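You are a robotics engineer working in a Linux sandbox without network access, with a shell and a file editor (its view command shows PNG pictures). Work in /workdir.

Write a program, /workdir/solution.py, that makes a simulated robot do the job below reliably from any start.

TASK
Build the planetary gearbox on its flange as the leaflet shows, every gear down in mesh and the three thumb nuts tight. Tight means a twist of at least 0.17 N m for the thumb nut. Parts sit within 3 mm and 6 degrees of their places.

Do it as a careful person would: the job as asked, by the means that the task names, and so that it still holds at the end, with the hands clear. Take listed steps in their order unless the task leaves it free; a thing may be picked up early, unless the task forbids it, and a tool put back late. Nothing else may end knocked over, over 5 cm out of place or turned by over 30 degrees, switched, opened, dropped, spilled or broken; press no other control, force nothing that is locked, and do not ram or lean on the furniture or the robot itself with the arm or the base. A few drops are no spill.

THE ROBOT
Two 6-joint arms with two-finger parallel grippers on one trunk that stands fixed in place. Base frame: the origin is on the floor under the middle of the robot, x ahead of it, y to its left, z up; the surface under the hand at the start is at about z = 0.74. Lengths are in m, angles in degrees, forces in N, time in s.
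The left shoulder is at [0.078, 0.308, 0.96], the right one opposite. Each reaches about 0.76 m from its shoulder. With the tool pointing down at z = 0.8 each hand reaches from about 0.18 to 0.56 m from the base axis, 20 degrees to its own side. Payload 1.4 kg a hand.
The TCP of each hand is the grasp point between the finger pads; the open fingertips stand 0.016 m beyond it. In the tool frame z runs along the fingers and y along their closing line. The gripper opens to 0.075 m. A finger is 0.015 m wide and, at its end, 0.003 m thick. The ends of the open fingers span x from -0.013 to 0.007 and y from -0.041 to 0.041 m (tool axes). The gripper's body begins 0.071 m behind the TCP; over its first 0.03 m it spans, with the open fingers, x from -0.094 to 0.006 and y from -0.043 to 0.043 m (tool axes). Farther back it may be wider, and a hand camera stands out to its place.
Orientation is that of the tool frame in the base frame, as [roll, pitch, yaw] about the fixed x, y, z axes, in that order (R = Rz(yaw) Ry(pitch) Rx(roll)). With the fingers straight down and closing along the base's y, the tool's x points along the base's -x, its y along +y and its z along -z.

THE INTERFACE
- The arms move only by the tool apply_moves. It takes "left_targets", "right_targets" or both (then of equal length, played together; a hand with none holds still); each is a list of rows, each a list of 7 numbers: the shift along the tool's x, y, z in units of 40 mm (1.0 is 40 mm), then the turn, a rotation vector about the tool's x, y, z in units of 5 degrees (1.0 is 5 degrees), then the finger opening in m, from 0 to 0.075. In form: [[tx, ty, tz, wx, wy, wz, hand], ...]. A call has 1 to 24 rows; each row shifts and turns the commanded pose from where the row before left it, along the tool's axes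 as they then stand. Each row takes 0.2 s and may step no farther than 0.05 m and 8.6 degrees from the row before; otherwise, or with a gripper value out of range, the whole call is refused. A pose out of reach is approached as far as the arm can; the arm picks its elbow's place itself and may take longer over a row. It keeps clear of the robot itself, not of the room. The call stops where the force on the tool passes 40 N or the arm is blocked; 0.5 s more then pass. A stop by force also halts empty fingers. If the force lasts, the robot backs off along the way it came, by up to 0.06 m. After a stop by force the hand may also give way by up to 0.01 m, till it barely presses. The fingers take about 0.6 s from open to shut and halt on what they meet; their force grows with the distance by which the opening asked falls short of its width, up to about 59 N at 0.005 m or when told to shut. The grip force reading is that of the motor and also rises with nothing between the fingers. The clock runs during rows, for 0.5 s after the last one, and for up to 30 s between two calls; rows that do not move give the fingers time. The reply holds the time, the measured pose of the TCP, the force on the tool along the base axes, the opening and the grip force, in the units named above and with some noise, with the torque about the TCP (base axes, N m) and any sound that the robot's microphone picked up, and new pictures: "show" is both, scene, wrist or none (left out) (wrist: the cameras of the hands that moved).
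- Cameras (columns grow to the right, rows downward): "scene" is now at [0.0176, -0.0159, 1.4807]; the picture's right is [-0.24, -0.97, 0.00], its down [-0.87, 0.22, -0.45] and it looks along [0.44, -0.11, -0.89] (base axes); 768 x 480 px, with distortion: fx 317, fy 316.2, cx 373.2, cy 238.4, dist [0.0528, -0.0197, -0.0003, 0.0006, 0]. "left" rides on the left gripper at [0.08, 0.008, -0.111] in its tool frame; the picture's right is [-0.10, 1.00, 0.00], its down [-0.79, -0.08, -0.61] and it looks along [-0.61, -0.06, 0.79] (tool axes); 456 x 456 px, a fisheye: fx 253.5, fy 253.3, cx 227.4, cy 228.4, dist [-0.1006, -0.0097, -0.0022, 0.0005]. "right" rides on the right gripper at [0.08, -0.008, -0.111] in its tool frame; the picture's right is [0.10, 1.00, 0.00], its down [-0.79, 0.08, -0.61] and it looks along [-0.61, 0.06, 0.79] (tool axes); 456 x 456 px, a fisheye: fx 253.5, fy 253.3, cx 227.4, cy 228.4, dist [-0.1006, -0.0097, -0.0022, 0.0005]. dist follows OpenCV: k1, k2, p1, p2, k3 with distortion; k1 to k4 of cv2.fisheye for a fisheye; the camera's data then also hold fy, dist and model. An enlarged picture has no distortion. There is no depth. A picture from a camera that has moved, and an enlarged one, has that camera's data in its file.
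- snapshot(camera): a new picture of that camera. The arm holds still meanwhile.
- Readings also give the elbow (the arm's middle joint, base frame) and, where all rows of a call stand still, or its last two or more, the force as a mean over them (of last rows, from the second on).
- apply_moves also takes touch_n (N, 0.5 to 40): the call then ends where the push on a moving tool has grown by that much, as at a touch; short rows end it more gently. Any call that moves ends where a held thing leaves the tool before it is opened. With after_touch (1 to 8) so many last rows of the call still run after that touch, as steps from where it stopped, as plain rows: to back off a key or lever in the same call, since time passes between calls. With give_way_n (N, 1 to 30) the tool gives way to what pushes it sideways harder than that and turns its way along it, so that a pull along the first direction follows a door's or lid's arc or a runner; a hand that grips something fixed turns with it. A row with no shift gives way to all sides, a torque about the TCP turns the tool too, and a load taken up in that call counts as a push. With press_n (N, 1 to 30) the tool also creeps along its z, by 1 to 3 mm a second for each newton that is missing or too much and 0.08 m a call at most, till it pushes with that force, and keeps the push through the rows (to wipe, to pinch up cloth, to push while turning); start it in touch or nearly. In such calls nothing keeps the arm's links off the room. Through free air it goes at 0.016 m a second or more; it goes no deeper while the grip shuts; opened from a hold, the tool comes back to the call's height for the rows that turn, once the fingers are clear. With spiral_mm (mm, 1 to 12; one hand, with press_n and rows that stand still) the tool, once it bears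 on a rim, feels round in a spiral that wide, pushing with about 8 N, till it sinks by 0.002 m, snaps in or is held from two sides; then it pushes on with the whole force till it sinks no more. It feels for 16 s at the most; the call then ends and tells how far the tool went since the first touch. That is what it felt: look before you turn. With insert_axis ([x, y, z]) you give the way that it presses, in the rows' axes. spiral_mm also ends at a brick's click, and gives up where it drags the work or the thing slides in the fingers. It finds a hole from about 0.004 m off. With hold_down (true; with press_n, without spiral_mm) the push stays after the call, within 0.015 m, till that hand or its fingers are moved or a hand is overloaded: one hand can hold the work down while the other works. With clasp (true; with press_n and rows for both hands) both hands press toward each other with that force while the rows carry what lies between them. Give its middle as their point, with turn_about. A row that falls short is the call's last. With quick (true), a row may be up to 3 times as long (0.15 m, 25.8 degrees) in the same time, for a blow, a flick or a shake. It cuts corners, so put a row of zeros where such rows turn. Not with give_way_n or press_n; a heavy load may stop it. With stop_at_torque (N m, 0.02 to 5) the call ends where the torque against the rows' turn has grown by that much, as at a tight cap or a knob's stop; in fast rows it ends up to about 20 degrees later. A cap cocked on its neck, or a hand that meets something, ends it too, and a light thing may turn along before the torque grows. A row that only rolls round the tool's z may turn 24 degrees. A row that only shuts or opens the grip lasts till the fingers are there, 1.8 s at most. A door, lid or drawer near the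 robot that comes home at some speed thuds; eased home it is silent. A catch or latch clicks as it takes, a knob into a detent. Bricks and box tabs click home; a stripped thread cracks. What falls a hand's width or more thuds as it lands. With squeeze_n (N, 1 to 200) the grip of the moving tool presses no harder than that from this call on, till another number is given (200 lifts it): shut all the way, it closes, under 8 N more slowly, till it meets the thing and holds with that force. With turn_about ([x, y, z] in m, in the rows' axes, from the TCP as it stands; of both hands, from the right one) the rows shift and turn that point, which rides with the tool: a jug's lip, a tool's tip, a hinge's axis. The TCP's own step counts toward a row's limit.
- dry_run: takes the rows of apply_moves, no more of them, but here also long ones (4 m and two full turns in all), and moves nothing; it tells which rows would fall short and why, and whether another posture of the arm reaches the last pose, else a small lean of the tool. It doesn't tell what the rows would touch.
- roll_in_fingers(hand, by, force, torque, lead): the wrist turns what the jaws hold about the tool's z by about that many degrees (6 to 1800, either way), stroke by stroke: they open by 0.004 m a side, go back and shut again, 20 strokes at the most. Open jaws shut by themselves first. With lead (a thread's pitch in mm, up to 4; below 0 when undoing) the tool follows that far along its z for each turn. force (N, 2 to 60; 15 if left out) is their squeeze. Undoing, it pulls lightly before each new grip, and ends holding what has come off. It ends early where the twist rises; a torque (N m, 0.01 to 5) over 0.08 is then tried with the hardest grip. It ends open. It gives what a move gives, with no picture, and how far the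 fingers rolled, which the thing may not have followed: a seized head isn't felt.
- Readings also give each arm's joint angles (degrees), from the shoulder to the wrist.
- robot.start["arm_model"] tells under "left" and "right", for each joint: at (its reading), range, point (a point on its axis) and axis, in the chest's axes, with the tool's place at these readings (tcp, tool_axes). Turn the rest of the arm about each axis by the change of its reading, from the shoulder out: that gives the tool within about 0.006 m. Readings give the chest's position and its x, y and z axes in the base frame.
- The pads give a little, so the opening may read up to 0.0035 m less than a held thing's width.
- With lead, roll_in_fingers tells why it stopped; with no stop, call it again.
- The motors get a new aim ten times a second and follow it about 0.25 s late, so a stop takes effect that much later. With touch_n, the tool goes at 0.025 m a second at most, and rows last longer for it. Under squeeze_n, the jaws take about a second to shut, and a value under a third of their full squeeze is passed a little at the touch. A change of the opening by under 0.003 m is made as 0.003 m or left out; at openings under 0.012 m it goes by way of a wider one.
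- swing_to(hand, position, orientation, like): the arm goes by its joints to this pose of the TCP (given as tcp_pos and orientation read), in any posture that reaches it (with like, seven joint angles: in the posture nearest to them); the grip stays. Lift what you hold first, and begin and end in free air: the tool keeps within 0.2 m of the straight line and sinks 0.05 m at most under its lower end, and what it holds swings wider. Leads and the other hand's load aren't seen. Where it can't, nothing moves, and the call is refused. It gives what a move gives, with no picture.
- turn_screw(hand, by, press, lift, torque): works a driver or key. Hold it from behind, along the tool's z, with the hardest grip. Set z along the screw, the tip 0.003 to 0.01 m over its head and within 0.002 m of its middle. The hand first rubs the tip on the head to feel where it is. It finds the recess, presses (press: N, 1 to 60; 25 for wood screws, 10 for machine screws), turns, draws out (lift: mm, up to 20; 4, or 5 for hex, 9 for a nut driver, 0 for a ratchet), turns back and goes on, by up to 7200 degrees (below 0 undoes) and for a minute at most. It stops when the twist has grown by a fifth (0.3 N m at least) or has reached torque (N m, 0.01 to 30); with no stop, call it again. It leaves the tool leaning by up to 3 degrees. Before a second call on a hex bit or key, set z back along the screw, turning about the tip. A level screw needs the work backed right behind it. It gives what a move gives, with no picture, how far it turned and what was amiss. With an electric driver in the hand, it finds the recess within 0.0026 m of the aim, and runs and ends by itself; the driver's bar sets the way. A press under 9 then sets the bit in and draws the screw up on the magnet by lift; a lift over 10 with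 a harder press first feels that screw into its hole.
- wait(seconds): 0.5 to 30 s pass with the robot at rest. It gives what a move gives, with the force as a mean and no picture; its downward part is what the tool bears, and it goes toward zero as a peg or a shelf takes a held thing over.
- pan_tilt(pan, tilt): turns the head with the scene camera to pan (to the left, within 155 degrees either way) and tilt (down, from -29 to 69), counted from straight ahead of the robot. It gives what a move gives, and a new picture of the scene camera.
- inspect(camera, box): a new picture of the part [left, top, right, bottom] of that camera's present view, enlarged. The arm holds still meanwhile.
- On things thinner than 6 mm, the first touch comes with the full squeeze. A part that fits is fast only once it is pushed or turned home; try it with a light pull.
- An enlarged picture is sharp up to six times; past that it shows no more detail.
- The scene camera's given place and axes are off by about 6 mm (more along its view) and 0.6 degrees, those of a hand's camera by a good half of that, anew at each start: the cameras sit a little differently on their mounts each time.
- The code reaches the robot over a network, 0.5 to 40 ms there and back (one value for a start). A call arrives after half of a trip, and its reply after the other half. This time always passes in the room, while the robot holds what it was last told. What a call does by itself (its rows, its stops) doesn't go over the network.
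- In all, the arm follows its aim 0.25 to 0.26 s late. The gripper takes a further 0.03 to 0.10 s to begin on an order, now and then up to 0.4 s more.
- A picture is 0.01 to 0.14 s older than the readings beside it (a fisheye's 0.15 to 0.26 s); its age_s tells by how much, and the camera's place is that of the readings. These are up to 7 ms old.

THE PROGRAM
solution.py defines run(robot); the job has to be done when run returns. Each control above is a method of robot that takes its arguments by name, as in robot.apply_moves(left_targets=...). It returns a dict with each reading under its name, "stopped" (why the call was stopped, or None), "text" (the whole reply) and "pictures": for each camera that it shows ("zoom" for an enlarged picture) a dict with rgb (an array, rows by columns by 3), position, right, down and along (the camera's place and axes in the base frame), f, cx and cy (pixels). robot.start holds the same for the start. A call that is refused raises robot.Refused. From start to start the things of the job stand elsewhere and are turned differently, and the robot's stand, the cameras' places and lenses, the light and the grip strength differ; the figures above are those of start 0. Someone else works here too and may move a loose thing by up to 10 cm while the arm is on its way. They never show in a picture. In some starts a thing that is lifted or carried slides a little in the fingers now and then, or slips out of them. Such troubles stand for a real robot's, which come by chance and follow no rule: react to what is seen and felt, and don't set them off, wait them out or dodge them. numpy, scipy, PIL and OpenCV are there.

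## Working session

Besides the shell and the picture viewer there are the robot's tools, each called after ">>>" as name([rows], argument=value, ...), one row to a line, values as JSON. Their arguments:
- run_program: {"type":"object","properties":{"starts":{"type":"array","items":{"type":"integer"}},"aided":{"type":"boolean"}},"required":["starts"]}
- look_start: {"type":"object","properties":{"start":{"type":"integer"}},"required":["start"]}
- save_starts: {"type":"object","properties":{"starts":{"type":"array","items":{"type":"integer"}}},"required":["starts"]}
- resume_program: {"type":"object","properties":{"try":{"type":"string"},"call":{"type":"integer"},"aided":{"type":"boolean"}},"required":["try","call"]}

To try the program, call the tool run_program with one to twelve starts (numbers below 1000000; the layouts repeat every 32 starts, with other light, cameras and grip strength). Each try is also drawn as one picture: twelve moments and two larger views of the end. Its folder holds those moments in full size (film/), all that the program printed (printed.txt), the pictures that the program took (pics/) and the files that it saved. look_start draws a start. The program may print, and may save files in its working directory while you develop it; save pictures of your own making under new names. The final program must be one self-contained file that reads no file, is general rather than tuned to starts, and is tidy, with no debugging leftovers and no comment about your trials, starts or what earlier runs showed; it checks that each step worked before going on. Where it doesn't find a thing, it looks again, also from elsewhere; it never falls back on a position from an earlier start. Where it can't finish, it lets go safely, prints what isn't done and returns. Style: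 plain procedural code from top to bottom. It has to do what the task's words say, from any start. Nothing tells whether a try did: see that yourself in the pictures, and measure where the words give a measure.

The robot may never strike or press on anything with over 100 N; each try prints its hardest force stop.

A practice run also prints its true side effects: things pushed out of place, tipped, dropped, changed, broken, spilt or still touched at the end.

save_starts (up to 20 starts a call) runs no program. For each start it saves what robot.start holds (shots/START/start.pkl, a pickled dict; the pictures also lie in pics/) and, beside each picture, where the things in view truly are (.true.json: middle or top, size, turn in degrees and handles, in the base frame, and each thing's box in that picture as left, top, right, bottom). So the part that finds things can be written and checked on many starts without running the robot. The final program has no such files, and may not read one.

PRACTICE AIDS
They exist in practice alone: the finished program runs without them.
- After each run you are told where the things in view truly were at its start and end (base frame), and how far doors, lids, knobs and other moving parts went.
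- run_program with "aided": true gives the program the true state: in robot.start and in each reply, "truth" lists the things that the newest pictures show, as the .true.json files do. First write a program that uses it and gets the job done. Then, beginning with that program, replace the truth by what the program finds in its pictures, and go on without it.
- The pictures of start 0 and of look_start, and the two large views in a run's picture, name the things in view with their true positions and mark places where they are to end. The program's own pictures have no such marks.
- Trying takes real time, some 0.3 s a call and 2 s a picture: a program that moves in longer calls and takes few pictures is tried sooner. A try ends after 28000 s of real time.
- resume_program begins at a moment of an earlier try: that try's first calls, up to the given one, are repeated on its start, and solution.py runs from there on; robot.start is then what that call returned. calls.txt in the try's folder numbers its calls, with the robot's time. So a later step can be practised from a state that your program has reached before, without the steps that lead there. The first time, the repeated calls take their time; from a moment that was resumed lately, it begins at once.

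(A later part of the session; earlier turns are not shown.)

```bash
cd /workdir && cat src/50_look.py src/55_survey.py src/60_plan.py
```

```text
# ---------------------------------------------------------------- looking with a hand's camera

def zoom_box(view, p, half, least):
    rows, columns = view["image"].shape[:2]
    size = np.array([columns, rows])
    reach = size / rows * np.clip(half * scale_at(view, p), least, rows / 2 - 1)
    middle = np.clip(project(view, p), reach, size - reach)
    return [int(round(x)) for x in (*(middle - reach), *(middle + reach))]


def look(arm, p, half):
    """An enlarged picture of what lies within half of the point p."""
    hand = arm["hand"]
    box = zoom_box(dict(arm["lens"], pose=tool_now(arm) @ arm["mount"]), p, half, 38)
    reply = arm["robot"].inspect(camera=hand, box=box)
    view = make_view(reply["pictures"]["zoom"])
    trace_picture(hand, reply)  #DBG
    view["number"] = CUR["pic"]  #DBG
    return posed(arm, view)


def posed(arm, view):
    """Sets a view's pose, and what of the hand is in its way, from the arm as it stands."""
    tool = tool_now(arm)
    view["pose"] = tool @ arm["mount"]
    view["blockers"] = [(gripper_shape(round(arm["width"])), tool, 0.9)]
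    if arm["held"]:
        view["blockers"].append((SHAPES[arm["held"]["kind"]], tool @ arm["hold"], 0.9))
    return view


def calibrate_mount(arm):
    """Finds how the camera sits on the hand from the outline of the fingers at two openings."""
    views, groups = [], []
    for opening in (60, 25):
        relax(arm, 6, opening)
        views.append(dict(look(arm, apply(tool_now(arm), [-8, 0, -6]), opening / 2 + 24), pose=arm["given mount"], blockers=[]))
        groups.append([(gripper_shape(arm["width"]), np.eye(4))])
    shifts = np.stack(np.meshgrid(*[np.arange(-9, 9.1, 1.0)] * 3), -1).reshape(-1, 3)
    scores = sum(sweep([view], group, [np.eye(4)], shifts, 1.5)[0] for view, group in zip(views, groups))
    T, prior = frame(shifts[scores.argmax()]), np.eye(4)
    loose = np.array([4, 4, 4, 0.3 * DEG, 0.3 * DEG, 0.3 * DEG])
    for _ in range(2):
        first, first_support, spread = refine(views[:1], groups[0], T, prior, loose)
        T, support, _ = refine(views[1:], groups[1], first, first, spread)
    trace("mount", arm["hand"], difference(T, np.eye(4)) / SC, first_support, support)  #DBG
    arm["mount"] = inverse(T) @ arm["given mount"]
    return min(first_support, support) > 0.5


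def expected_spread(arm, T):
    """How the fit of the landmark at T depends on the arm's errors, and the covariance that it is expected to have."""
    J = jacobian(arm, arm["now"], T[:3, 3])
    H = np.c_[-J @ error_terms(arm, arm["now"]), -np.eye(6)[:, :3], np.eye(6)[:, [0, 1, 5]]]
    unmodelled = J @ np.diag(np.square(np.array([0.1, 0.05, 0.05, 0.08, 0.08, 0.1]) * DEG)) @ J.T
    return H, H @ arm["doubt"] @ H.T + unmodelled + covariance([0.25, 0.25, 0.25, 0.1 * DEG, 0.1 * DEG, 0.1 * DEG])


def set_landmark(arm, thing, shift, yaw):
    arm["landmark"] = thing
    arm["doubt"][14:], arm["doubt"][:, 14:] = 0, 0
    arm["doubt"][14:, 14:] = covariance([shift, shift, yaw])


def fit_landmark(arm, view, radius):
    """Finds the landmark, which stands on the table, in a view within radius of where it is thought to be."""
    thing = arm["landmark"]
    T, spread = thing["T"], expected_spread(arm, thing["T"])[1]
    step = np.clip(radius / 6, 1.2, max(2.0, SIZE[thing["kind"]] / 13))
    sway = 2.5 * np.sqrt(spread[2, 2])
    heights = np.arange(-int(sway / (3 * step)), int(sway / (3 * step)) + 1) * 3 * step
    turning = min(2.5 * np.sqrt(spread[5, 5]), PERIOD.get(thing["kind"], 0) / 2 * DEG)
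    shifts = disc_of_shifts(radius, step, heights)
    loose = spread + covariance([radius / 2, radius / 2, 0, 0, 0, turning / 2])
    fits = [refine([view], group_of(thing), T, T, loose, neighbours(thing), 2.0),
            search([view], group_of(thing), spun(T, turning, step / SIZE[thing["kind"]]), shifts, step, loose, neighbours(thing))]
    return max(fits, key=lambda fit: fit[1])[:2]


def locate(arm, thing, radius=8.0, view=None):
    """Measures a thing on the table in a picture, and from it the arm's own errors. Returns the view, or None."""
    if arm["landmark"] is not thing:
        set_landmark(arm, thing, 3.0, 5 * DEG)
    radius = max(radius, 2.5 * np.sqrt(np.trace(expected_spread(arm, thing["T"])[1][:2, :2])))
    view = view or look(arm, middle_of(thing), max(SIZE[thing["kind"]], HEIGHT[thing["kind"]] * 0.6) + radius)
    T, support = fit_landmark(arm, view, radius)
    if thing["kind"] not in PERIOD:
        T = T @ upright(yaw=yaw_of(inverse(T) @ thing["T"]))
    H, spread = expected_spread(arm, thing["T"])
    miss = difference(T, thing["T"])
    surprise = miss @ np.linalg.solve(spread, miss)
    trace("locate", arm["hand"], thing["kind"], "sup", support, "miss", miss / SC, "surprise", float(surprise), "radius", float(radius))  #DBG
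    trace_fit(view, group_of(thing), T, neighbours(thing), support)  #DBG
    if support < LEAST_SUPPORT.get(thing["kind"], 0.55):
        return None
    if surprise > 30:
        move_thing(thing, nudged(thing["T"], miss * [1, 1, 0, 0, 0, 1]))
        set_landmark(arm, thing, 10.0, 10 * DEG)
        H, spread = expected_spread(arm, thing["T"])
    T, support, after = refine([view], group_of(thing), T, thing["T"], spread, neighbours(thing), 0.8, 0.1 / SIZE[thing["kind"]])
    gain = arm["doubt"] @ H.T @ np.linalg.inv(spread)
    change = gain @ difference(T, thing["T"])
    arm["doubt"] += covariance(0.01 * ERROR_SPREAD) - gain @ (spread - after) @ gain.T
    arm["errors"][:14] += change[:14]
    move_thing(thing, nudged(thing["T"], np.array([change[14], change[15], 0, 0, 0, change[16]])))
    before = view["pose"]
    view["seen at"] = posed(arm, view)["pose"] @ inverse(before) @ T
    trace("   left", difference(view["seen at"], thing["T"]) / SC, "T", thing["T"][:2, 3], yaw_of(thing["T"]) / DEG)  #DBG
    return view


LEAST_SUPPORT = {"cover": 0.4, "nut": 0.42}


# ---------------------------------------------------------------- surveying the table with the head's camera

CELL = 2.0
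GRID = np.stack(np.meshgrid(np.arange(120, 1000, CELL), np.arange(-860, 860, CELL), [TABLE], indexing="ij"), -1)[:, :, 0]
# For each kind: its colour, and the inner radius, outer radius and height of the patch that shows this colour from above.
PATCH = {"flange": ("grey", 0, 60, 14), "cover": ("dull", 0, 45, 10), "ring": ("dull", 34, 47, 18), "blue": ("blue", 0, 26, 25),
         "orange": ("warm", 0, 29, 21), "red": ("red", 0, 12, 11), "planet": ("grey", 0, 13, 12), "bush": ("warm", 0, 19, 13),
         "nut": ("warm", 0, 12, 9), "holder": ("warm", 0, 28, 12)}
# How parts come to lie when they do not stand: tilts of their axis.
LYING = {"blue": [44.0]}
scene = {"lift": 0.0, "edges": None, "bare": None}


def from_above(view):
    """The log of a picture's colours laid out on the table's plane, and how far inside the picture each cell is."""
    pixels = project(view, GRID)
    size = np.array(view["image"].shape[1::-1])
    return np.log(sample(view["image"], pixels) + 4), np.minimum(pixels, size - 1 - pixels).min(-1)


def hue_of(colours):
    return colours[..., [0, 2]] - colours[..., 1:2]


def find_table(view):
    """The table's edges, as lines with outward normals."""
    colours, inside = from_above(view)
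    colours = cv2.GaussianBlur(colours, (0, 0), 1.5)
    usual = np.median(colours[(np.abs(GRID[..., 0] - 480) < 120) & (np.abs(GRID[..., 1]) < 400) & (inside > 0)], axis=0)
    wood = (norm(hue_of(colours - usual)) < 0.11) & (colours[..., 1] > usual[1] - 0.5) & (inside > 0)
    _, labels, stats, _ = cv2.connectedComponentsWithStats(cv2.morphologyEx(wood.astype(np.uint8), cv2.MORPH_OPEN, np.ones((9, 9))))
    scene["bare"] = labels == 1 + stats[1:, cv2.CC_STAT_AREA].argmax()
    scene["edges"] = ConvexHull(GRID[scene["bare"]][:, :2]).equations


def room_to_edge(p):
    return -(p[..., :2] @ scene["edges"][:, :2].T + scene["edges"][:, 2]).max(-1)


def colour_maps(views):
    """For each colour, how much each cell of the table looks like it, taken from the view that shows the cell best."""
    best, tints = np.zeros(GRID.shape[:2]), np.zeros(GRID.shape, np.float32)
    top = room_to_edge(GRID[::4, ::4]).repeat(4, 0).repeat(4, 1)[:GRID.shape[0], :GRID.shape[1]] > 3
    for rank, view in enumerate(views):
        colours, inside = from_above(view)
        valid = top & (inside > 0)
        if (valid & scene["bare"]).sum() < 500:
            continue
        wood = (valid & (norm(hue_of(colours) - np.median(hue_of(colours[valid & scene["bare"]]), axis=0)) < 0.09)).astype(np.float32)
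        tint = colours - cv2.blur(colours * wood[..., None], (61, 61)) / (cv2.blur(wood, (61, 61))[..., None] + 1e-4)
        merit = np.where(valid, inside + 1 if rank else 0.5, 0)
        tints[merit > best], best = tint[merit > best], np.maximum(best, merit)
    (red, blue), light = np.moveaxis(hue_of(tints), -1, 0), tints[..., 1]
    ramp = lambda x, low, high: np.clip((x - low) / (high - low), 0, 1)
    grey = ramp(blue - red, 0.14, 0.24) * ramp(blue, 0.06, 0.12) * ramp(blue - red, 0.85, 0.65)
    maps = {"grey": grey, "dull": grey * ramp(light, 0.35, 0.2), "blue": ramp(blue - red, 0.65, 0.85),
            "red": ramp(red, 0.3, 0.45) * ramp(light, -0.3, -0.5)}
    maps["warm"] = np.maximum.reduce([ramp(-blue, 0.06, 0.16), ramp(light, 0.05, 0.15), ramp(-light, 0.3, 0.5)]) * (1 - np.maximum.reduce(list(maps.values())))
    return maps


def spots_for(kind, maps, eye):
    """The likeliest places of a kind's middle, best first."""
    colour, inner, outer, height = PATCH[kind]
    reach = int(outer / CELL) + 5
    radii = np.hypot(*np.mgrid[-reach:reach + 1, -reach:reach + 1]) * CELL
    patch, round_it = (radii >= inner) & (radii <= outer), ((radii > outer + 3) & (radii <= outer + 9)) | (radii < inner - 8)
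    score = cv2.filter2D(maps[colour], -1, (patch / patch.sum() - 0.7 * round_it / round_it.sum()).astype(np.float32))
    spots = []
    while score.max() > 0.13 and len(spots) < COUNT[kind] + 14:
        p = GRID[np.unravel_index(score.argmax(), score.shape)]
        score[norm(GRID[..., :2] - p[:2]) < outer + 8] = 0
        spots.append(p + (eye - p) * height / (eye[2] - TABLE) * [1, 1, 0])
    return spots


def lying_pose(kind, p, way, tilt, spin):
    """A part with its middle over p, its axis tipped by tilt toward way."""
    R = turn((0, 0, way)) @ turn((0, tilt, 0)) @ turn((0, 0, spin))
    middle = R @ UP * HEIGHT[kind] / 2
    return frame((p[0] - middle[0], p[1] - middle[1], TABLE - (SHAPES[kind]["skin"] @ R.T)[:, 2].min()), R)


def best_view(views, p):
    """The enlarged view that has p most in its middle, or else the whole one."""
    inside = [min(*pixel, *(view["image"].shape[1::-1] - pixel)) for view in views[1:] for pixel in [project(view, p)]]
    return views[1 + int(np.argmax(inside))] if max(inside) > 25 else views[0]


def fit_from_head(views, group, poses, radius, tilting=0.6 * DEG, height=2.5):
    view, step = best_view(views, poses[0][:3, 3] + 15 * UP), 2.0
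    others = [(SHAPES[thing["kind"]], thing["T"]) for thing in things if norm(thing["T"][:2, 3] - poses[0][:2, 3]) < 130
              and thing["where"] == "table" and thing["kind"] != group[0][0]["kind"]]
    spread = [radius, radius, height, tilting, tilting, 10 * DEG]
    T, support, _ = search([view], group, poses, disc_of_shifts(radius, step), step, spread, others, tries=2)
    trace_fit(view, group, T, others, support)  #DBG
    return T, support


def level(T):
    return upright(T[0, 3], T[1, 3], TABLE, yaw_of(T))


def taken(kind, p):
    """Whether a known thing stands where a part of this kind would have to be at p."""
    for thing in things:
        apart = norm(middle_of(thing)[:2] - p[:2])
        if thing["kind"] == "leaflet":
            x, y, _ = apply(inverse(thing["T"]), p)
            if x > 0 and abs(y) < 210 + 0.45 * x:
                return True
        elif thing["where"] == "table" and apart < 0.7 * (SIZE[thing["kind"]] + SIZE[kind]):
            return True
    return False


def missing(kind):
    return COUNT[kind] - len(the(kind))


def find_flange(views, spots):
    """Looks for the flange, with what is built on it, first where it was."""
    known = the("flange")
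    group = group_of(known[0]) if known else [(SHAPES["flange"], np.eye(4))]
    starts = [spun(thing["T"], 6 * DEG, 3 * DEG) for thing in known] + [spun(frame(p), (180 if stack() else 60) * DEG, 4 * DEG) for p in spots if p[0] < 740][:6]
    for poses in starts:
        T, support = fit_from_head(views, group, poses, 14, height=2.5 if known else 12)
        if support > 0.6:
            if not known:
                scene["lift"] += TABLE - T[2, 3]
            move_thing((known or [add_thing("flange", level(T))])[0], level(T))
            return True
    return False


def find_leaflet(view):
    behind = shifted(frame(the("flange")[0]["T"][:3, 3]), [150, 0, 0])
    T, support, _ = search([view], [(SHAPES["leaflet"], np.eye(4))], spun(behind, 20 * DEG, 1.5 * DEG), disc_of_shifts(140, 6), 6,
                           [20, 20, 3, DEG, DEG, 5 * DEG])
    trace_fit(view, [(SHAPES["leaflet"], np.eye(4))], T, [], support)  #DBG
    add_thing("leaflet", level(T) if support > 0.35 else shifted(behind, [-40, 0, 0]))


def find_parts(views, kind, spots):
    group, turning = [(SHAPES[kind], np.eye(4))], PERIOD.get(kind, 0) / 2 * DEG
    least = 0.46 if kind == "planet" else 0.62
    for tilt in [0] + LYING.get(kind, []):
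        fits = []
        for p in spots:
            if taken(kind, p) or sum(support > least + 0.15 for _, support in fits) >= missing(kind):
                continue
            if tilt == 0:
                T, support = fit_from_head(views, group, spun(frame(p), turning, 2.5 / SIZE[kind]), 22 if kind == "holder" else 11)
                fits.append((level(T), support))
            else:
                poses = [lying_pose(kind, p, way, tilt * DEG, spin) for way in np.arange(24) * 15 * DEG for spin in np.arange(4) * turning / 2]
                T, support = fit_from_head(views, group, poses, 13, 4 * DEG)
                fits.append((T, support))
        trace("survey", kind, tilt, np.array([support for _, support in fits]))  #DBG
        for T, support in sorted(fits, key=lambda fit: -fit[1]):
            if support > least and missing(kind) and not taken(kind, T[:3, 3]):
                add_thing(kind, T)


def head_view(picture):
    view = make_view(picture)
    return dict(view, pose=shifted(view["pose"], scene["lift"] * UP))


def survey_views(robot, pan, tilt):
    """The whole picture of the table, then enlarged ones that together cover the part within reach."""
    reply = robot.pan_tilt(pan=pan, tilt=tilt)
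    trace_picture("scene", reply)  #DBG
    views = [head_view(reply["pictures"]["scene"])]
    views[0]["number"] = CUR["pic"]  #DBG
    if scene["edges"] is None:
        find_table(views[0])
    front = GRID[room_to_edge(GRID[:, GRID.shape[1] // 2]).clip(None, 0).argmax(), 0, 0]
    for ahead, sides in ((115, (-400, 0, 400)), (365, (-420, 0, 420))):
        for side in sides:
            reply = robot.inspect(camera="scene", box=zoom_box(views[0], np.array([front + ahead, side, TABLE]), 155, 40))
            trace_picture("scene", reply)  #DBG
            views.append(head_view(reply["pictures"]["zoom"]))
            views[-1]["number"] = CUR["pic"]  #DBG
    return views


def read_survey(views):
    """Finds the flange and the things that are missing. Returns whether the flange was seen."""
    maps, eye = colour_maps(views), views[0]["pose"][:3, 3]
    if not find_flange(views, spots_for("flange", maps, eye)):
        return False
    if missing("leaflet"):
        for view in views:
            view["pose"] = shifted(view["given"], scene["lift"] * UP)
        find_table(views[0])
        find_leaflet(views[0])
        maps = colour_maps(views)
    for kind in list(PATCH)[1:]:
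        if missing(kind):
            find_parts(views, kind, spots_for(kind, maps, eye))
    return True


# ---------------------------------------------------------------- keeping clear, and choosing grips and places

PAD = np.array([-0.5, 0.0, 16.0])
# The gripper's body, its camera and the wrist, as boxes in the tool's frame with some room round them.
HAND_BOXES = np.array([[(-100, -50, -101), (12, 50, -66)], [(8, -38, -160), (112, 38, -88)], [(-100, -55, -300), (15, 55, -101)]], float)
# For each kind: how far from its axis it is gripped, how high the fingertips are for building it in and for moving it, its width there.
GRIP = {"flange": (49, 27, 27, 5), "bush": (0, 11, 7, 38), "blue": (0, 19, 19, 58), "orange": (0, 17, 13, 58),
        "ring": (39.3, 15.5, 13, 9.5), "planet": (0, 10, 4, 26.3), "red": (0, 26, 26, 9.8), "cover": (0, 16.5, 16.5, 26),
        "nut": (0, 4.5, 3, 23.6)}
BUILDING_LEANS = (0, 8, 16)
MOVING_LEANS = (0, 10, 20, 28, 36, 43, 50)
work = {"spot": None, "setbacks": 0, "unsure": True}
dice = np.random.default_rng(0)


def corners_of(boxes):
    return np.array([(x, y, z) for low, high in boxes for x in (low[0], high[0]) for y in (low[1], high[1]) for z in (low[2], high[2])])


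def obstacles(p=None, skip=None):
    near = [apply(thing["T"], SHAPES[thing["kind"]]["skin"]) for thing in things if thing["where"] != "hand" and thing is not skip]
    points = np.vstack(near + [np.zeros((1, 3))])
    return points if p is None else points[norm(points[:, :2] - p[:2]) < np.clip(130 + 2 * (points[:, 2] - p[2]), 130, 350)]


def load_boxes(arm):
    if not arm["held"]:
        return np.zeros((0, 2, 3))
    points = apply(arm["hold"], SHAPES[arm["held"]["kind"]]["skin"])
    return np.array([[points.min(0), points.max(0)]])


def lowest(T, width, load=()):
    """How high above the table the lowest point of the hand and its load is."""
    fingers = [(x, side * width / 2, z) for z, back, front, _, _ in FINGER for x in (back, front) for side in (1, -1)]
    return apply(T, np.vstack([fingers, corners_of([*HAND_BOXES, *load])]))[:, 2].min() - TABLE


def clearance(T, width, points, load=()):
    """How far the hand at T, opened to width, stays from the points."""
    if len(points) == 0:
        return 99.0
    P = apply(inverse(T), points)
    back, front, inner, outer = (np.interp(-P[:, 2], -FINGER[:, 0], FINGER[:, k]) for k in (1, 2, 3, 4))
    across = np.abs(P[:, 1]) - width / 2
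    gaps = np.stack([np.maximum(0.72 * (back - P[:, 0]), P[:, 0] - front), np.maximum(inner - across, across - outer),
                     np.maximum(P[:, 2] - 16, -70 - P[:, 2])], 1)
    return min(norm(gap.clip(0)).min() for gap in [gaps] + [np.maximum(low - P, P - high) for low, high in [*HAND_BOXES, *load]])


def route(arm, T, height, pull):
    """Joint angles to T by way of poses that high above the table and that far drawn in, or None."""
    stations = [arm["now"]]
    for U in (tool_now(arm), T) if height else ():
        lift = max(0, height - lowest(U, arm["grip"], load_boxes(arm))) * UP
        for inward in sorted(range(0, 400, 20), key=lambda inward: abs(inward - pull - 5)):
            q = reachable(arm, shifted(U, lift - polar(np.clip(distance_from(arm, U[:3, 3]) - 280, 0, inward), bearing(arm, U[:3, 3]))))
            if q is not None:
                stations.append(q)
                break
    stations.append(reachable(arm, T))
    if stations[-1] is None:
        return None
    return [q for a, b in zip(stations, stations[1:]) if np.abs(a - b).max() > 0.2 * DEG or b is stations[-1] for q in joint_path(arm, a, b)]


def travel(arm, T, grip=None, alone=True):
    """Takes the hand to T by the lowest way that keeps clear of everything, with the other arm parked."""
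    for other in arms.values():
        if alone and other is not arm:
            park(other)
    regain_aim(arm)
    points, load = obstacles(), load_boxes(arm)
    width = arm["width"] if grip is None else grip
    room_at = lambda U: min(clearance(U, width, points, load), lowest(U, width, load))
    wanted, best = min(14, room_at(tool_now(arm)) - 2, room_at(T) - 2), (-99, None)
    for height, pull in ((0, 0), (75, 0), (135, 0), (135, 80), (160, 200)):
        path = route(arm, T, height, pull)
        if path is None:
            raise RuntimeError("a pose is out of reach")
        poses = [true_pose(arm, (a + b) / 2) for a, b in zip(path, path[1:])] + [true_pose(arm, q) for q in path]
        away = np.array([min(norm(U[:3, 3] - T[:3, 3]), norm(U[:3, 3] - tool_now(arm)[:3, 3])) for U in poses])
        spare = (np.array([room_at(U) - 3 * (not clear_of_trunk(U)) for U in poses]) - np.minimum(wanted + 0.3 * away, 20)).min()
        best = max(best, (spare, path), key=lambda option: option[0])
        if spare >= 0:
            break
    trace("   travel", arm["hand"], height, pull, "spare", float(best[0]), "rows", len(best[1]), T[:3, 3])  #DBG
    arm["parked"] = False
    if drive(arm, best[1], grip):
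        raise RuntimeError("the arm was stopped on its way")
    relax(arm)


def park(arm):
    """Swings an arm out to its side, away from the other one and out of the head's view."""
    if not arm["parked"]:
        if not things:
            drive(arm, joint_path(arm, arm["now"], reachable(arm, tool_pose(out_from(arm, 230, bearing(arm, tool_now(arm)[:3, 3]), 990), heading_of(tool_now(arm))))))
        travel(arm, tool_pose(out_from(arm, 240, arm["side"] * 65 * DEG, 960), arm["side"] * 65 * DEG), alone=False)
        arm["parked"] = True


def grips(kind, leans, building):
    """The tool's poses in a part's frame at which it can be gripped, each with its lean."""
    radius, height = GRIP[kind][0], GRIP[kind][1 if building else 2]
    for heading in (np.arange(15, 360, 30) if kind == "planet" else np.arange(5, 360, 10)) * DEG:
        ways = THIRDS if kind == "flange" else (heading + 90 * DEG, heading - 90 * DEG) if radius else (0,)
        for way in ways:
            for lean in np.array(leans) * DEG:
                yield tool_pose(polar(radius, way, height + 7 * abs(np.sin(lean))), heading, lean) @ frame(-PAD), lean


def opening_for(kind, room):
    return min(OPEN, max(14, GRIP[kind][3] + 2 * room))


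def pose_cost(arm, T, width, points, known):
    """How awkward a pose of the hand is; infinite where it would touch something or is plainly out of reach."""
    wrist = apply(T, [-44, 0, -240])
    way = bearing(arm, wrist)
    stretch, twist = norm(wrist - out_from(arm, 20, way, arm["points"][1][2])), abs(wrap(heading_of(T) - way))
    if stretch > 520 or twist > 108 * DEG or distance_from(arm, T[:3, 3]) < 230:
        return np.inf
    key = (T[:3] * [200, 200, 200, 1]).round().tobytes()
    if key not in known:
        known[key] = clearance(shifted(T, 3.5 * UP), width, points) if lowest(T, width) > 1 else 0
    if known[key] < 2.5:
        return np.inf
    return (max(0, stretch - 450) / 40) ** 2 + (twist / (70 * DEG)) ** 2 + (max(0, 9 - known[key]) / 3) ** 2


def can_work_at(arm, T, lift):
    return all(reachable(arm, shifted(T, d)) is not None for d in (lift * UP, polar(4, bearing(arm, T[:3, 3]), -4)))


def whim():
    """A random extra cost, so that after repeated setbacks another way is tried."""
    return 8 * dice.random() * (work["setbacks"] > 1)


def plan_transfer(thing, seats, leans, building, hands=HANDS, lift=30):
    """The best arm, grip and seat for taking a thing to one of the seats, given as (cost, pose), or None."""
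    kind, options, known = thing["kind"], [], {}
    here = obstacles(thing["T"][:3, 3])
    there = {S[:3, 3].round().tobytes(): S[:3, 3] for _, S in seats}
    there = {key: obstacles(p, thing) for key, p in there.items()}
    for hand in hands:
        arm = arms[hand]
        for G, lean in grips(kind, leans, building):
            cost = pose_cost(arm, thing["T"] @ G, opening_for(kind, 6), here, known) + (lean / ((14 if building else 30) * DEG)) ** 2
            if cost < np.inf:
                options.append((cost + 0.5 * arm["parked"] + whim(), hand, G))
    plans = []
    for cost, hand, G in sorted(options, key=lambda option: option[0]):
        if plans and cost + min(extra for extra, _ in seats) > plans[0][0]:
            break
        arm, ends = arms[hand], []
        if not can_work_at(arm, thing["T"] @ G, 30):
            continue
        for extra, S in seats:
            if not plans or cost + extra < plans[0][0]:
                ends.append((cost + extra + pose_cost(arm, S @ G, opening_for(kind, 3.5), there[S[:3, 3].round().tobytes()], known), S))
        for total, S in sorted(ends, key=lambda end: end[0])[:6]:
            if total < (plans[0][0] if plans else np.inf) and can_work_at(arm, S @ G, lift):
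                plans = [(total, arm, G, S)]
    return plans[0][1:] if plans else None


def distance_to_way(P, a, b):
    """How far the points P lie, seen from above, from the line between a and b."""
    P, a, way = P[..., :2], a[:2], (b - a)[:2]
    return norm(P - a - np.clip((P - a) @ way / max(way @ way, 1e-9), 0, 1)[..., None] * way)


def in_the_way(P):
    """For each loose thing, whether it would hinder bringing the flange to each of the points P and building there."""
    start = the("flange")[0]["T"][:3, 3]
    loose = [thing for thing in things if thing["where"] == "table" and thing["kind"] not in ("flange", "leaflet")]
    middles, sizes = np.array([middle_of(thing) for thing in loose]).reshape(-1, 3), np.array([SIZE[thing["kind"]] for thing in loose])
    return loose, np.array([distance_to_way(middles, start, p) < sizes + (78 if norm(p - start) > 1 else 0) for p in P])


def choose_work_spot():
    """A place for the flange where an upright hand reaches all of it, with few parts to move out of its way."""
    start = the("flange")[0]["T"][:3, 3]
    P = np.vstack([start, GRID[:200:5, 305:560:5].reshape(-1, 3)])
    near, far = np.sort([distance_from(arm, P) for arm in arms.values()], axis=0)
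    P, near, far = (x[(room_to_edge(P) > 85) & (P[:, 0] > 335) & (near > 300) & (near < 395)] for x in (P, near, far))
    loose, hinders = in_the_way(P)
    effort = np.array([1.0 if thing["kind"] in GRIP else 1e3 for thing in loose])
    cost = ((near - 355).clip(0) / 22) ** 2 + ((far - 420).clip(0) / 50) ** 2 + hinders @ effort + norm(P - start) / 150
    return P[cost.argmin()]


def free_places(thing):
    """Free places on the table for a thing, as (cost, point), the cheaper the better it can be built in from there."""
    P, size = GRID[:270:7, 130:730:7].reshape(-1, 3), SIZE[thing["kind"]]
    room = np.minimum(room_to_edge(P) + 8, distance_to_way(P, the("flange")[0]["T"][:3, 3], work["spot"]) - 72) - size
    for other in things:
        if other["kind"] == "leaflet":
            x, y, _ = apply(inverse(other["T"]), P).T
            room = np.minimum(room, np.maximum(-x, np.abs(y) - 210) - 30 - size)
        elif other is not thing and other["where"] == "table":
            room = np.minimum(room, norm(P[:, :2] - middle_of(other)[:2]) - SIZE[other["kind"]] - size)
    cost = np.min([((distance_from(arm, P) - 420).clip(0) / 22) ** 2 + ((300 - distance_from(arm, P)).clip(0) / 15) ** 2 for arm in builders(thing)], axis=0)
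    cost = cost + ((40 - room).clip(0) / 10) ** 2 + norm(P - thing["T"][:3, 3]) / 300
    places = []
    for k in np.argsort(np.where(room > 16, cost, np.inf))[:(room > 16).sum()]:
        if all(norm(P[k] - p) > 45 for _, p in places) and len(places) < 60:
            places.append((cost[k], P[k]))
    return places


def builders(thing):
    """The arms that are near enough to the work spot to build a thing in."""
    nearest, other = sorted(arms.values(), key=lambda arm: distance_from(arm, work["spot"]))
    fit = distance_from(other, work["spot"]) < 465 and thing.get("moves", 0) < 1
    return [nearest, other] if fit else [nearest]
```

```bash
cd /workdir && cat src/70_handle.py src/80_build.py
```

```text
# ---------------------------------------------------------------- taking, moving and putting down

def allowed(across, height, tilt, yaw):
    return np.array([across, across, height, tilt * DEG, tilt * DEG, yaw * DEG])


def set_grip(arm, opening):
    """Moves the fingers and waits till they are still."""
    relax(arm, 5, opening)
    for _ in range(3):
        if abs(arm["width"] - opening) < 1.5 or (opening == 0 and arm["squeeze"] > 25):
            break
        relax(arm, 3)


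def rise(arm, height):
    for share in (1, 0.7, 0.4, 0.2):
        if go_straight(arm, shifted(tool_now(arm), share * height * UP), 9):
            break
    relax(arm)


def lose(thing, why):
    """Forgets a part, so that it is looked for anew."""
    things[:] = [other for other in things if other is not thing or thing["kind"] == "flange"]
    for arm in arms.values():
        arm["held"] = None if arm["held"] is thing else arm["held"]
    raise RuntimeError(f"the {thing['kind']} {why}")


def find_loose(arm, thing):
    """Measures a thing that is not held, whether it stands on the table or not. Returns its pose as the hand sees it."""
    if thing["where"] == "table" and tilt_of(thing["T"]) < 3 * DEG:
        view = locate(arm, thing, 8 if arm["landmark"] is thing else 14) or locate(arm, thing, 35)
        if view is None:
            lose(thing, "is not where it was")
        return level(view["seen at"]) @ frame((view["seen at"][2, 3] - TABLE) * UP)
    view = look(arm, middle_of(thing), max(SIZE[thing["kind"]], HEIGHT[thing["kind"]] * 0.6) + 14)
    poses = spun(thing["T"], PERIOD.get(thing["kind"], 0) / 2 * DEG, 10 * DEG)
    T, support, _ = search([view], group_of(thing), poses, disc_of_shifts(12, 2), 2, allowed(8, 1, 6, 6), neighbours(thing))
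    trace("find", thing["kind"], support, difference(T, thing["T"]) / SC)  #DBG
    trace_fit(view, group_of(thing), T, neighbours(thing), support)  #DBG
    if support < LEAST_SUPPORT.get(thing["kind"], 0.55):
        lose(thing, "is not where it was")
    thing["T"] = T
    return T


def above(arm, T, thing, gap):
    """The pose T raised till the fingertips are gap higher than a thing's top, or as far as the arm can."""
    top = apply(thing["T"], SHAPES[thing["kind"]]["skin"])[:, 2].max()
    lift = top + gap - apply(T, PAD)[2]
    for inward in range(0, 100, 10):
        U = shifted(T, lift * UP - polar(inward, bearing(arm, T[:3, 3])))
        if reachable(arm, U) is not None:
            return U
    raise RuntimeError(f"the {thing['kind']} is out of reach")


def close_on(arm, thing, G):
    """Brings the open fingers round a thing at the grip G and shuts them."""
    kind = thing["kind"]
    roomy = clearance(thing["T"] @ G, opening_for(kind, 8), obstacles(thing["T"][:3, 3])) > 5
    travel(arm, above(arm, thing["T"] @ G, thing, 12), opening_for(kind, 8 if roomy else 5))
    seen_at = find_loose(arm, thing)
    T = seen_at @ G
    if norm((T - tool_now(arm))[:2, 3]) > 2.5:
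        go_straight(arm, shifted(T, min(tool_now(arm)[2, 3] - T[2, 3], 30) * UP), 8, hold=0)
    if not go_straight(arm, T, 6):
        raise RuntimeError(f"the hand could not get down to the {kind}")
    relax(arm)
    if tool_now(arm)[2, 3] - T[2, 3] > 4.5:
        raise RuntimeError(f"the fingers landed on something by the {kind}")
    settle(arm, T, PAD, allowed(1.8, 1.1, 1.2, 3))
    set_grip(arm, 0)
    trace("grip", kind, "width", arm["width"], "squeeze", arm["squeeze"], difference(tool_now(arm), T) / SC)  #DBG
    if abs(arm["width"] - GRIP[kind][3]) > 4:
        set_grip(arm, opening_for(kind, 8))
        raise RuntimeError(f"the fingers did not close on the {kind}")
    return seen_at


def take(arm, thing, G):
    seen_at = close_on(arm, thing, G)
    # The pads draw the part to the middle between them and set it parallel to them.
    off = inverse(tool_now(arm)) @ seen_at @ G
    arm["hold"] = frame((off[0, 3], 0, off[2, 3]), turn((0, turn_vector(off[:3, :3])[1], 0))) @ inverse(G)
    arm["held"], arm["landmark"], thing["where"] = thing, None, "hand"
    rise(arm, 30)
    check_hold(arm)


def check_grip(arm):
    if arm["width"] < 0.5 * GRIP[arm["held"]["kind"]][3]:
        lose(arm["held"], "slipped out of the fingers")


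def check_hold(arm):
    """Measures how the held part sits in the fingers. Returns whether it could be made out."""
    check_grip(arm)
    thing, tool = arm["held"], tool_now(arm)
    kind = thing["kind"]
    thing["T"] = before = tool @ arm["hold"]
    view = look(arm, middle_of(thing), max(SIZE[kind], HEIGHT[kind] * 0.6) + 6)
    view = dict(view, blockers=view["blockers"][:1])
    least, others = LEAST_SUPPORT.get(kind, 0.6), neighbours(thing)
    T, support, _ = search([view], group_of(thing), spun(before, 2 * DEG, 2 * DEG), disc_of_shifts(2.5, 0.8), 0.8, allowed(2, 2, 2, 4), others, tries=2)
    if support < least + 0.12:
        pivot = tool @ frame(PAD - 5 * UP)
        poses = [U for a in np.arange(-20, 21, 5) * DEG for U in spun(pivot @ frame(R=turn((0, a, 0))) @ inverse(pivot) @ before, 10 * DEG * (kind in PERIOD), 5 * DEG)]
        wide = search([view], group_of(thing), poses, disc_of_shifts(8, 1.6, (-6, -3, 0, 3)), 1.6, allowed(4, 3, 4, 5), others, tries=4)
        T, support = wide[:2] if wide[1] > support + 0.03 else (T, support)
    if kind not in PERIOD:
        T = T @ upright(yaw=yaw_of(inverse(T) @ before))
    trace("hold", kind, "sup", support, "change", difference(T, before) / SC, "tilt", tilt_of(T) / DEG)  #DBG
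    trace_fit(view, group_of(thing), T, others, support, "hold")  #DBG
    if support > least - 0.12:
        thing["T"], arm["hold"] = T, inverse(tool) @ T
    return support > least - 0.12


def lower(arm, T, stride, swing=None, entry=np.inf):
    """Lowers the hand toward T stride by stride, pressing lightly where it is held up. Returns how far above T it ends.

    With swing it also wiggles the held part there, round in a circle and so far about its axis; less so at the entry's height."""
    stuck = 0
    while True:
        check_grip(arm)
        left = tool_now(arm)[2, 3] - T[2, 3]
        if left < 0.5 or (left < 2.3 and stuck) or stuck >= (2 if swing is None else 3 if left > entry - 2 else 5):
            return left
        goal = shifted(T, max(left - (min(5 + stuck, 7) if stuck else stride), -3.5) * UP)
        path = straight_path(arm, shifted(T, left * UP), goal, arm["now"], 4)
        if path and stuck > 1:
            for a in np.arange(10) * 45 * DEG:
                d = np.r_[polar(1.0, a), 0, 0, swing * np.sin(a)] * stuck * (a < 400 * DEG)
                q = joints_for(arm, nudged(goal @ arm["hold"], d) @ inverse(arm["hold"]), path[-1])
                path += [] if q is None else [q, q]
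        if path is None or drive(arm, path, free=False):
            raise RuntimeError("the hand was stopped on its way down")
        gained = left - (tool_now(arm)[2, 3] - T[2, 3])
        stuck = stuck + 1 if gained < 0.45 * min(stride, left + 1, 5) else 0
        trace("   lower", "left", float(left - gained), "stuck", stuck, difference(tool_now(arm) @ arm["hold"], T @ arm["hold"])[[0, 1, 3, 4, 5]] / SC[[0, 1, 3, 4, 5]], "F", arm["force"])  #DBG


def let_go(arm, where, room):
    thing = arm["held"]
    thing["T"], thing["where"], arm["held"] = tool_now(arm) @ arm["hold"], where, None
    set_grip(arm, opening_for(thing["kind"], room))
    return thing


def put_down(arm, S):
    kind = arm["held"]["kind"]
    travel(arm, shifted(S @ inverse(arm["hold"]), 22 * UP))
    known = check_hold(arm)
    T = S @ inverse(arm["hold"])
    if reachable(arm, T) is None or lowest(T, arm["width"]) < 0.5:
        T = shifted(tool_now(arm), -min(lowest(tool_now(arm), arm["width"]) - 1, apply(arm["held"]["T"], SHAPES[kind]["skin"])[:, 2].min() - TABLE) * UP)
    go_straight(arm, shifted(T, (5 if known else 18) * UP), 6)
    lower(arm, T, 6)
    relax(arm)
    thing = let_go(arm, "table", 6)
    thing["T"] = S
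    rise(arm, HEIGHT[kind] - GRIP[kind][2] + 20)
    find_loose(arm, thing)


def set_aside(arm):
    """Puts what the hand holds down at a free place."""
    thing = arm["held"]
    check_hold(arm)
    for _, p in free_places(thing):
        points, heading = obstacles(p), heading_of(inverse(arm["hold"]))
        for twist in np.array([0, 30, -30, 60, -60, 90, -90]) * DEG:
            S = upright(*p, bearing(arm, p) + twist - heading)
            T = S @ inverse(arm["hold"])
            if pose_cost(arm, shifted(T, max(0, 2 - lowest(T, OPEN)) * UP), opening_for(thing["kind"], 6), points, {}) < 10 and can_work_at(arm, T, 30):
                return put_down(arm, S)
    raise RuntimeError(f"no free place was found for the {thing['kind']}")


def look_first(arm, thing, G):
    travel(arm, above(arm, thing["T"] @ G, thing, 35), OPEN)
    find_loose(arm, thing)


def shift_thing(thing):
    """Moves a thing to a free place from which it can better be built in."""
    def plan(hands):
        places = free_places(thing)
        seats = [(cost, frame(p, turn((0, 0, yaw + yaw_of(thing["T"]))))) for cost, p in places for yaw in np.arange(0, 360, 30) * DEG]
        leans = MOVING_LEANS
        if tilt_of(thing["T"]) > 15 * DEG:
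            leans = range(-70, 71, 10)
            for cost, p in places:
                toward = bearing(min(builders(thing), key=lambda arm: distance_from(arm, p)), p) + np.pi
                for off in (0, 30, -30, 60, -60):
                    R = turn((0, 0, toward + off * DEG - np.arctan2(thing["T"][1, 2], thing["T"][0, 2])))
                    seats.append((cost + 6 + abs(off) / 30, frame(p + (thing["T"][2, 3] - TABLE) * UP, R @ thing["T"][:3, :3])))
        found = plan_transfer(thing, seats, leans, False, hands)
        if found is None:
            raise RuntimeError(f"no way was found to move the {thing['kind']}")
        return found
    arm, G, _ = plan(HANDS)
    look_first(arm, thing, G)
    arm, G, S = plan([arm["hand"]])
    trace("SHIFT", thing["kind"], arm["hand"], thing["T"][:2, 3], "to", S[:2, 3], "lean", tilt_of(G @ frame(R=POINTING_DOWN)) / DEG)  #DBG
    take(arm, thing, G)
    put_down(arm, S)
    thing["moves"] = thing.get("moves", 0) + 1


def draw_flange():
    """Draws the flange over the table to the work spot by its foremost stud."""
    flange, options, known = the("flange")[0], [], {}
    way, points = (work["spot"] - flange["T"][:3, 3]), obstacles(flange["T"][:3, 3])
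    for arm in arms.values():
        for G, lean in grips("flange", MOVING_LEANS, False):
            G = shifted(G, STAGE_HEIGHT * len(the("ring", "stack")) * UP + HEIGHT["cover"] / 2 * len(the("cover", "stack")) * UP)
            T = flange["T"] @ G
            ahead = unit(way[:2]) @ unit((apply(T, PAD) - flange["T"][:3, 3])[:2])
            cost = pose_cost(arm, T, opening_for("flange", 8), points, known) + 6 * (1 - ahead) + (lean / (30 * DEG)) ** 2 + whim()
            options.append((cost + 2 * (1 - abs(np.cos(heading_of(T) - np.arctan2(way[1], way[0])))), arm["hand"], G))
    for cost, hand, G in sorted(options, key=lambda option: option[0]):
        arm = arms[hand]
        if cost == np.inf:
            raise RuntimeError("the flange is out of reach")
        if can_work_at(arm, flange["T"] @ G, 90) and reachable(arm, shifted(flange["T"] @ G, unit(way) * min(norm(way), 90))) is not None:
            break
    trace("DRAW", hand, flange["T"][:2, 3], "to", work["spot"][:2], "lean", tilt_of(G @ frame(R=POINTING_DOWN)) / DEG)  #DBG
    close_on(arm, flange, G)
    held_at = tool_now(arm)
    for _ in range(int(norm(way) / 30) + 3):
        way, begin = work["spot"] - flange["T"][:3, 3], tool_now(arm)
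        stud = apply(begin, PAD) - flange["T"][:3, 3]
        if norm(way) < 12 or abs(way[:2] @ unit(stud[:2])) < 6:
            break
        goal = frame(np.r_[begin[:2, 3] + (unit(way) * min(norm(way), 40))[:2], held_at[2, 3]], held_at[:3, :3])
        arrived = pull_to(arm, goal)
        move_thing(flange, shifted(flange["T"], (tool_now(arm) - begin)[:3, 3] * [1, 1, 0]))
        fit_drawn_flange(arm, flange)
        if not arrived:
            break
    relax(arm, 4)
    regain_aim(arm)
    set_grip(arm, opening_for("flange", 8))
    rise(arm, STUD_TOP - GRIP["flange"][1] + 15)
    set_landmark(arm, flange, 8, 10 * DEG)
    find_loose(arm, flange)


def pull_to(arm, T):
    """Moves toward T against a load, letting the aim run ahead of the joints by as much as it takes. Returns whether it got there."""
    most = np.array([5, 6, 8, 20, 20, 10]) * DEG
    for _ in range(12):
        left = difference(T, tool_now(arm))
        if norm(left[:2]) < 4:
            return True
        left[:2] *= min(1, 9 / norm(left[:2]))
        q = joints_for(arm, nudged(tool_now(arm), left), arm["now"])
        if q is None:
            break
        aim = arm["now"] + (arm["aim"] + q - 2 * arm["now"]).clip(-most, most)
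        if not clear_of_trunk(shifted(read_pose(arm, aim), [10, 0, 0])):
            break
        if send(arm, [(aim + arm["aim"]) / 2, aim, aim]):
            raise RuntimeError("the flange would not slide")
        trace("   pull", difference(T, tool_now(arm)) / SC, "lead", (arm["aim"] - arm["now"]) / DEG)  #DBG
    return False


def fit_drawn_flange(arm, flange):
    view = look(arm, middle_of(flange), 90)
    T, support, _ = search([view], group_of(flange), spun(flange["T"], 30 * DEG, 3.5 * DEG), disc_of_shifts(28, 3.5), 3.5, allowed(20, 4, 3, 20))
    trace("drawn", support, T[:3, 3], "tilt", tilt_of(T) / DEG)  #DBG
    trace_fit(view, group_of(flange), T, [], support)  #DBG
    if support > 0.45:
        move_thing(flange, level(T))


# ---------------------------------------------------------------- building the gearbox

STEPS = ["bush", "blue", "ring"] + ["planet"] * 3 + ["orange", "ring"] + ["planet"] * 3 + ["red", "cover"] + ["nut"] * 3
# The height of a part's underside above the table at home in the first stage (a nut's at the thread), and how deep it goes in.
HOME = {"bush": 10.4, "blue": 6.0, "ring": 20.0, "planet": 36.0, "orange": 38.0, "red": 62.0, "cover": 72.0, "nut": 92.0}
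DEPTH = {"bush": 9.6, "blue": 22.0, "planet": 16.0, "orange": 16.0, "red": 18.0}
TURNS_FREELY = ("bush", "blue", "nut")
ORANGE_TEETH = 15 * DEG


def top_carrier():
    carriers = the("blue", "stack") + the("orange", "stack")
    return carriers[-1] if carriers else None


def meshed_planet(carrier, ring, third):
    """The pose of a planet on one of a carrier's pins with its teeth in the gaps of a ring's."""
    way, gap = yaw_of(carrier) + third, yaw_of(ring)
    return frame(apply(carrier, polar(PIN_RADIUS, third)) * [1, 1, 0] + (ring[2, 3] + HOME["planet"] - HOME["ring"]) * UP, turn((0, 0, 3 * gap - 2 * way)))


def seats_for(kind):
    """All poses in which the next part of this kind is at home, and how far above them it first meets the work."""
    F, rings = the("flange")[0]["T"], the("ring", "stack")
    centre = shifted(F, HOME[kind] * UP)
    if kind == "planet":
        taken_pins = [planet["third"] for planet in the("planet", "stack") if planet["carrier"] is top_carrier()]
        homes = [meshed_planet(top_carrier()["T"], rings[-1]["T"], third) for third in THIRDS if third not in taken_pins]
    elif kind in ("orange", "red"):
        teeth = 4 * yaw_of(top_carrier()["T"]) - 3 * yaw_of(rings[-1]["T"]) + 15 * DEG - ORANGE_TEETH * (kind == "orange")
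        homes = [upright(*top_carrier()["T"][:2, 3], centre[2, 3], teeth)]
    elif kind == "nut":
        studs = [centre @ frame(polar(STUD_RADIUS, third)) for third in THIRDS]
        homes = [S for S in studs if all(norm((S - nut["T"])[:2, 3]) > 20 for nut in the("nut", "stack"))]
    elif kind == "blue":
        homes = [upright(*the("bush")[0]["T"][:2, 3], centre[2, 3])]
    else:
        homes = [shifted(centre, STAGE_HEIGHT * len(rings) * (kind == "ring") * UP)]
    step = 10 if kind in TURNS_FREELY else 120 if kind in ("ring", "cover") else 30
    seats = [S @ upright(yaw=yaw * DEG) for S in homes for yaw in range(0, 360, step)]
    return seats, DEPTH.get(kind, TABLE + STUD_TOP - seats[0][2, 3])


def nearest_seat(kind, T):
    seats, depth = seats_for(kind)
    S = min(seats, key=lambda S: norm((S - T)[:2, 3]) + abs(wrap(yaw_of(S) - yaw_of(T))) / DEG / 10)
    return (upright(*S[:3, 3], yaw_of(T)) if kind in TURNS_FREELY else S), depth


def see_work(arm, view=None):
    """Measures the flange and how the top carrier stands. Returns the view, and what takes the model's frame to the hand's."""
    flange = the("flange")[0]
    view = locate(arm, flange, 4 if arm["landmark"] is flange else 10, view) or locate(arm, flange, 30)
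    if view is None:
        raise RuntimeError("the flange is not where it was")
    local = view["seen at"] @ inverse(flange["T"])
    carrier = top_carrier()
    if carrier and not the("cover", "stack"):
        planets = [planet for planet in the("planet", "stack") if planet["carrier"] is carrier]
        others = [(SHAPES[thing["kind"]], local @ thing["T"]) for thing in [flange] + stack() if not any(thing is own for own in [carrier] + planets)]
        group = [(SHAPES[carrier["kind"]], np.eye(4))] + [(HUB, inverse(carrier["T"]) @ planet["T"]) for planet in planets]
        fit, support, _ = search([view], group, spun(local @ carrier["T"], 24 * DEG, 2 * DEG), disc_of_shifts(1, 0.7), 0.8, allowed(0.5, 0.3, 0.4, 1.5), others, 2)
        trace("   carrier", support, difference(inverse(local) @ fit, carrier["T"]) / SC)  #DBG
        trace_fit(view, group, fit, others, support)  #DBG
        if support > 0.4:
            fit = inverse(local) @ fit
            carrier["T"] = upright(*fit[:2, 3], carrier["T"][2, 3], yaw_of(fit))
            for planet in planets:
                planet["T"] = meshed_planet(carrier["T"], the("ring", "stack")[-1]["T"], planet["third"])
    return view, local


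def aim_at_seat(arm, near):
    """Looks at the work and the held part. Returns the tool's pose with that part at home, the seat, and its depth."""
    thing = arm["held"]
    if not check_hold(arm):
        raise RuntimeError(f"the {thing['kind']} can't be made out in the fingers")
    local = see_work(arm)[1]
    S, depth = nearest_seat(thing["kind"], near)
    return local @ S @ inverse(arm["hold"]), S, depth


def over_work(arm, T):
    """The pose T raised till the hand and its load clear the studs, and drawn in if the arm can't get that high."""
    lift = max(0, STUD_TOP + 16 - lowest(T, arm["width"], load_boxes(arm))) * UP
    for inward in range(0, 100, 10):
        U = shifted(T, lift - polar(inward, bearing(arm, T[:3, 3])))
        if reachable(arm, U) is not None:
            return U
    raise RuntimeError("the work is out of reach")


def line_up(arm, S, offset):
    """Brings the held part just over its seat, so that turning the shoulder alone takes it in. Returns as aim_at_seat."""
    T, S, depth = aim_at_seat(arm, S)
    underside = arm["hold"][:3, 3]
    for _ in range(4):
        entry = shifted(T, depth * UP + offset)
        q = joints_for(arm, entry, arm["now"])
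        if q is None:
            raise RuntimeError("the work is out of reach")
        hover = true_pose(arm, q - np.eye(6)[1] * 5.5 / distance_from(arm, entry[:3, 3]))
        miss = difference(hover, tool_now(arm))
        if norm(miss[:2]) > 3 or abs(miss[2]) > 3 or norm(miss[3:]) > 2 * DEG:
            if miss[2] < -25:
                go_straight(arm, shifted(hover, -miss[2] * 0.8 * UP), 8, hold=0)
            if not go_straight(arm, hover, 7):
                raise RuntimeError("the hand could not get down to the work")
            relax(arm)
            T, S, depth = aim_at_seat(arm, S)
        elif settle(arm, entry, underside, allowed(0.45, 0.45, 0.9, 0.45 if arm["held"]["kind"] in ("ring", "cover") else 1.5), 1) > 2:
            T, S, depth = aim_at_seat(arm, S)
        else:
            break
    return T, S, depth


def dip(arm, T):
    """Turns the shoulder alone till the tool would be as low as T."""
    drop = (tool_now(arm)[2, 3] - T[2, 3]) / -jacobian(arm, arm["now"])[2, 1]
    aims = [leading_aim(arm, arm["now"] + np.eye(6)[1] * drop * share, np.eye(6)[1]) for share in (0.2, 0.5, 0.8, 1, 1, 1)]
    if send(arm, aims):
        raise RuntimeError("the hand was stopped on its way down")


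def fit_in(arm, S):
    """Puts the held part on its seat and lets go."""
    kind = arm["held"]["kind"]
    travel(arm, over_work(arm, S @ inverse(arm["hold"])))
    felt = np.zeros(3)
    for offset in [np.zeros(3)] * 3 + [polar(0.8, way * DEG) for way in (0, 180, 90, 270)]:
        T, S, depth = line_up(arm, S, felt + offset)
        sight = (tool_now(arm) @ arm["mount"])[:3, 3] - (T @ arm["hold"])[:3, 3] - depth * UP
        dip(arm, shifted(T, (depth - 3) * UP))
        trace("   dipped", float(tool_now(arm)[2, 3] - T[2, 3] - depth), difference(tool_now(arm) @ arm["hold"], T @ arm["hold"]) / SC)  #DBG
        left = lower(arm, T, 7 if depth < 25 else 12, (0.5 if kind in ("ring", "cover") else 2.5) * DEG, depth)
        trace("FIT", kind, "left", float(left), "of", float(depth))  #DBG
        if left < 2.5:
            break
        if abs(left - depth) < 3.5:
            # Pictures misjudge mostly the distance along the line of sight, and the height of the touch shows by how much.
            felt = sight / sight[2] * np.clip(left - depth + 0.2, -1.5, 1.8)
        relax(arm)
        go_straight(arm, shifted(T, (depth + 6) * UP), 6)
        relax(arm)
    else:
        raise RuntimeError(f"the {kind} would not go in")
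    relax(arm)
    thing = let_go(arm, "stack", 3.5)
    thing["T"] = S
    if kind == "planet":
        thing["carrier"] = top_carrier()
        thing["third"] = min(THIRDS, key=lambda third: norm((apply(top_carrier()["T"], polar(PIN_RADIUS, third)) - S[:3, 3])[:2]))
    things[:] = [other for other in things if other is not thing] + [thing]
    go_straight(arm, shifted(T, 8 * UP), 5, hold=0)
    go_straight(arm, over_work(arm, T), 10)
    relax(arm)
    return thing


def check_seated(arm, thing):
    """Makes sure that a part that was just built in is down on its seat."""
    view, local = see_work(arm)
    kind = thing["kind"]
    others = [(SHAPES[other["kind"]], local @ other["T"]) for other in the("flange") + stack() if other is not thing]
    poses = spun(local @ thing["T"], {"blue": 20, "orange": 16, "planet": 10, "red": 15}.get(kind, 0) * DEG, 4 * DEG)
    T, support, _ = search([view], group_of(thing), poses, np.outer(np.arange(-3, 20.0), UP), 1.0, allowed(0.4, 5, 1.5, 3), others)
    off = difference(inverse(local) @ T, thing["T"])
    trace("SEATED", kind, "sup", support, off / SC)  #DBG
    trace_fit(view, group_of(thing), T, others, support, "seated")  #DBG
    if support < LEAST_SUPPORT.get(kind, 0.55) - 0.12:
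        lose(thing, "is not in its place")
    if off[2] > 6:
        thing["T"], thing["where"] = inverse(local) @ T, "work"
        raise RuntimeError(f"the {kind} is not down in its place")
    thing["T"] = nudged(thing["T"], off * [1, 1, 0, 0, 0, kind in PERIOD])


def plan_building(kind, candidates, hands=HANDS):
    seats, depth = seats_for(kind)
    for thing in candidates:
        leans = BUILDING_LEANS if tilt_of(thing["T"]) < 15 * DEG else (-16, -8) + BUILDING_LEANS
        plan = plan_transfer(thing, [(0, S) for S in seats], leans, True, hands, depth + 14)
        if plan:
            return (thing, *plan)
    return None


def build_next():
    """Does one piece of the next step: builds its part in, or else moves it to where that can be done."""
    kind = STEPS[len(stack())]
    candidates = the(kind, "work") or sorted(the(kind, "table"), key=lambda thing: min(distance_from(arm, thing["T"][:3, 3]) for arm in builders({"kind": kind})))
    if not candidates:
        raise RuntimeError(f"no {kind} was found")
    plan = plan_building(kind, candidates)
    if plan:
        thing, arm, G, _ = plan
        look_first(arm, thing, G)
        plan = plan_building(kind, [thing], [arm["hand"]])
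        candidates = [thing]
    if not plan or work["setbacks"] == 4:
        return shift_thing(candidates[0])
    thing, arm, G, S = plan
    trace("BUILD", len(stack()), kind, arm["hand"], thing["T"][:2, 3], "lean", tilt_of(G @ frame(R=POINTING_DOWN)) / DEG, "twist", wrap(heading_of(S @ G) - bearing(arm, S[:3, 3])) / DEG)  #DBG
    take(arm, thing, G)
    check_seated(arm, fit_in(arm, S))
```

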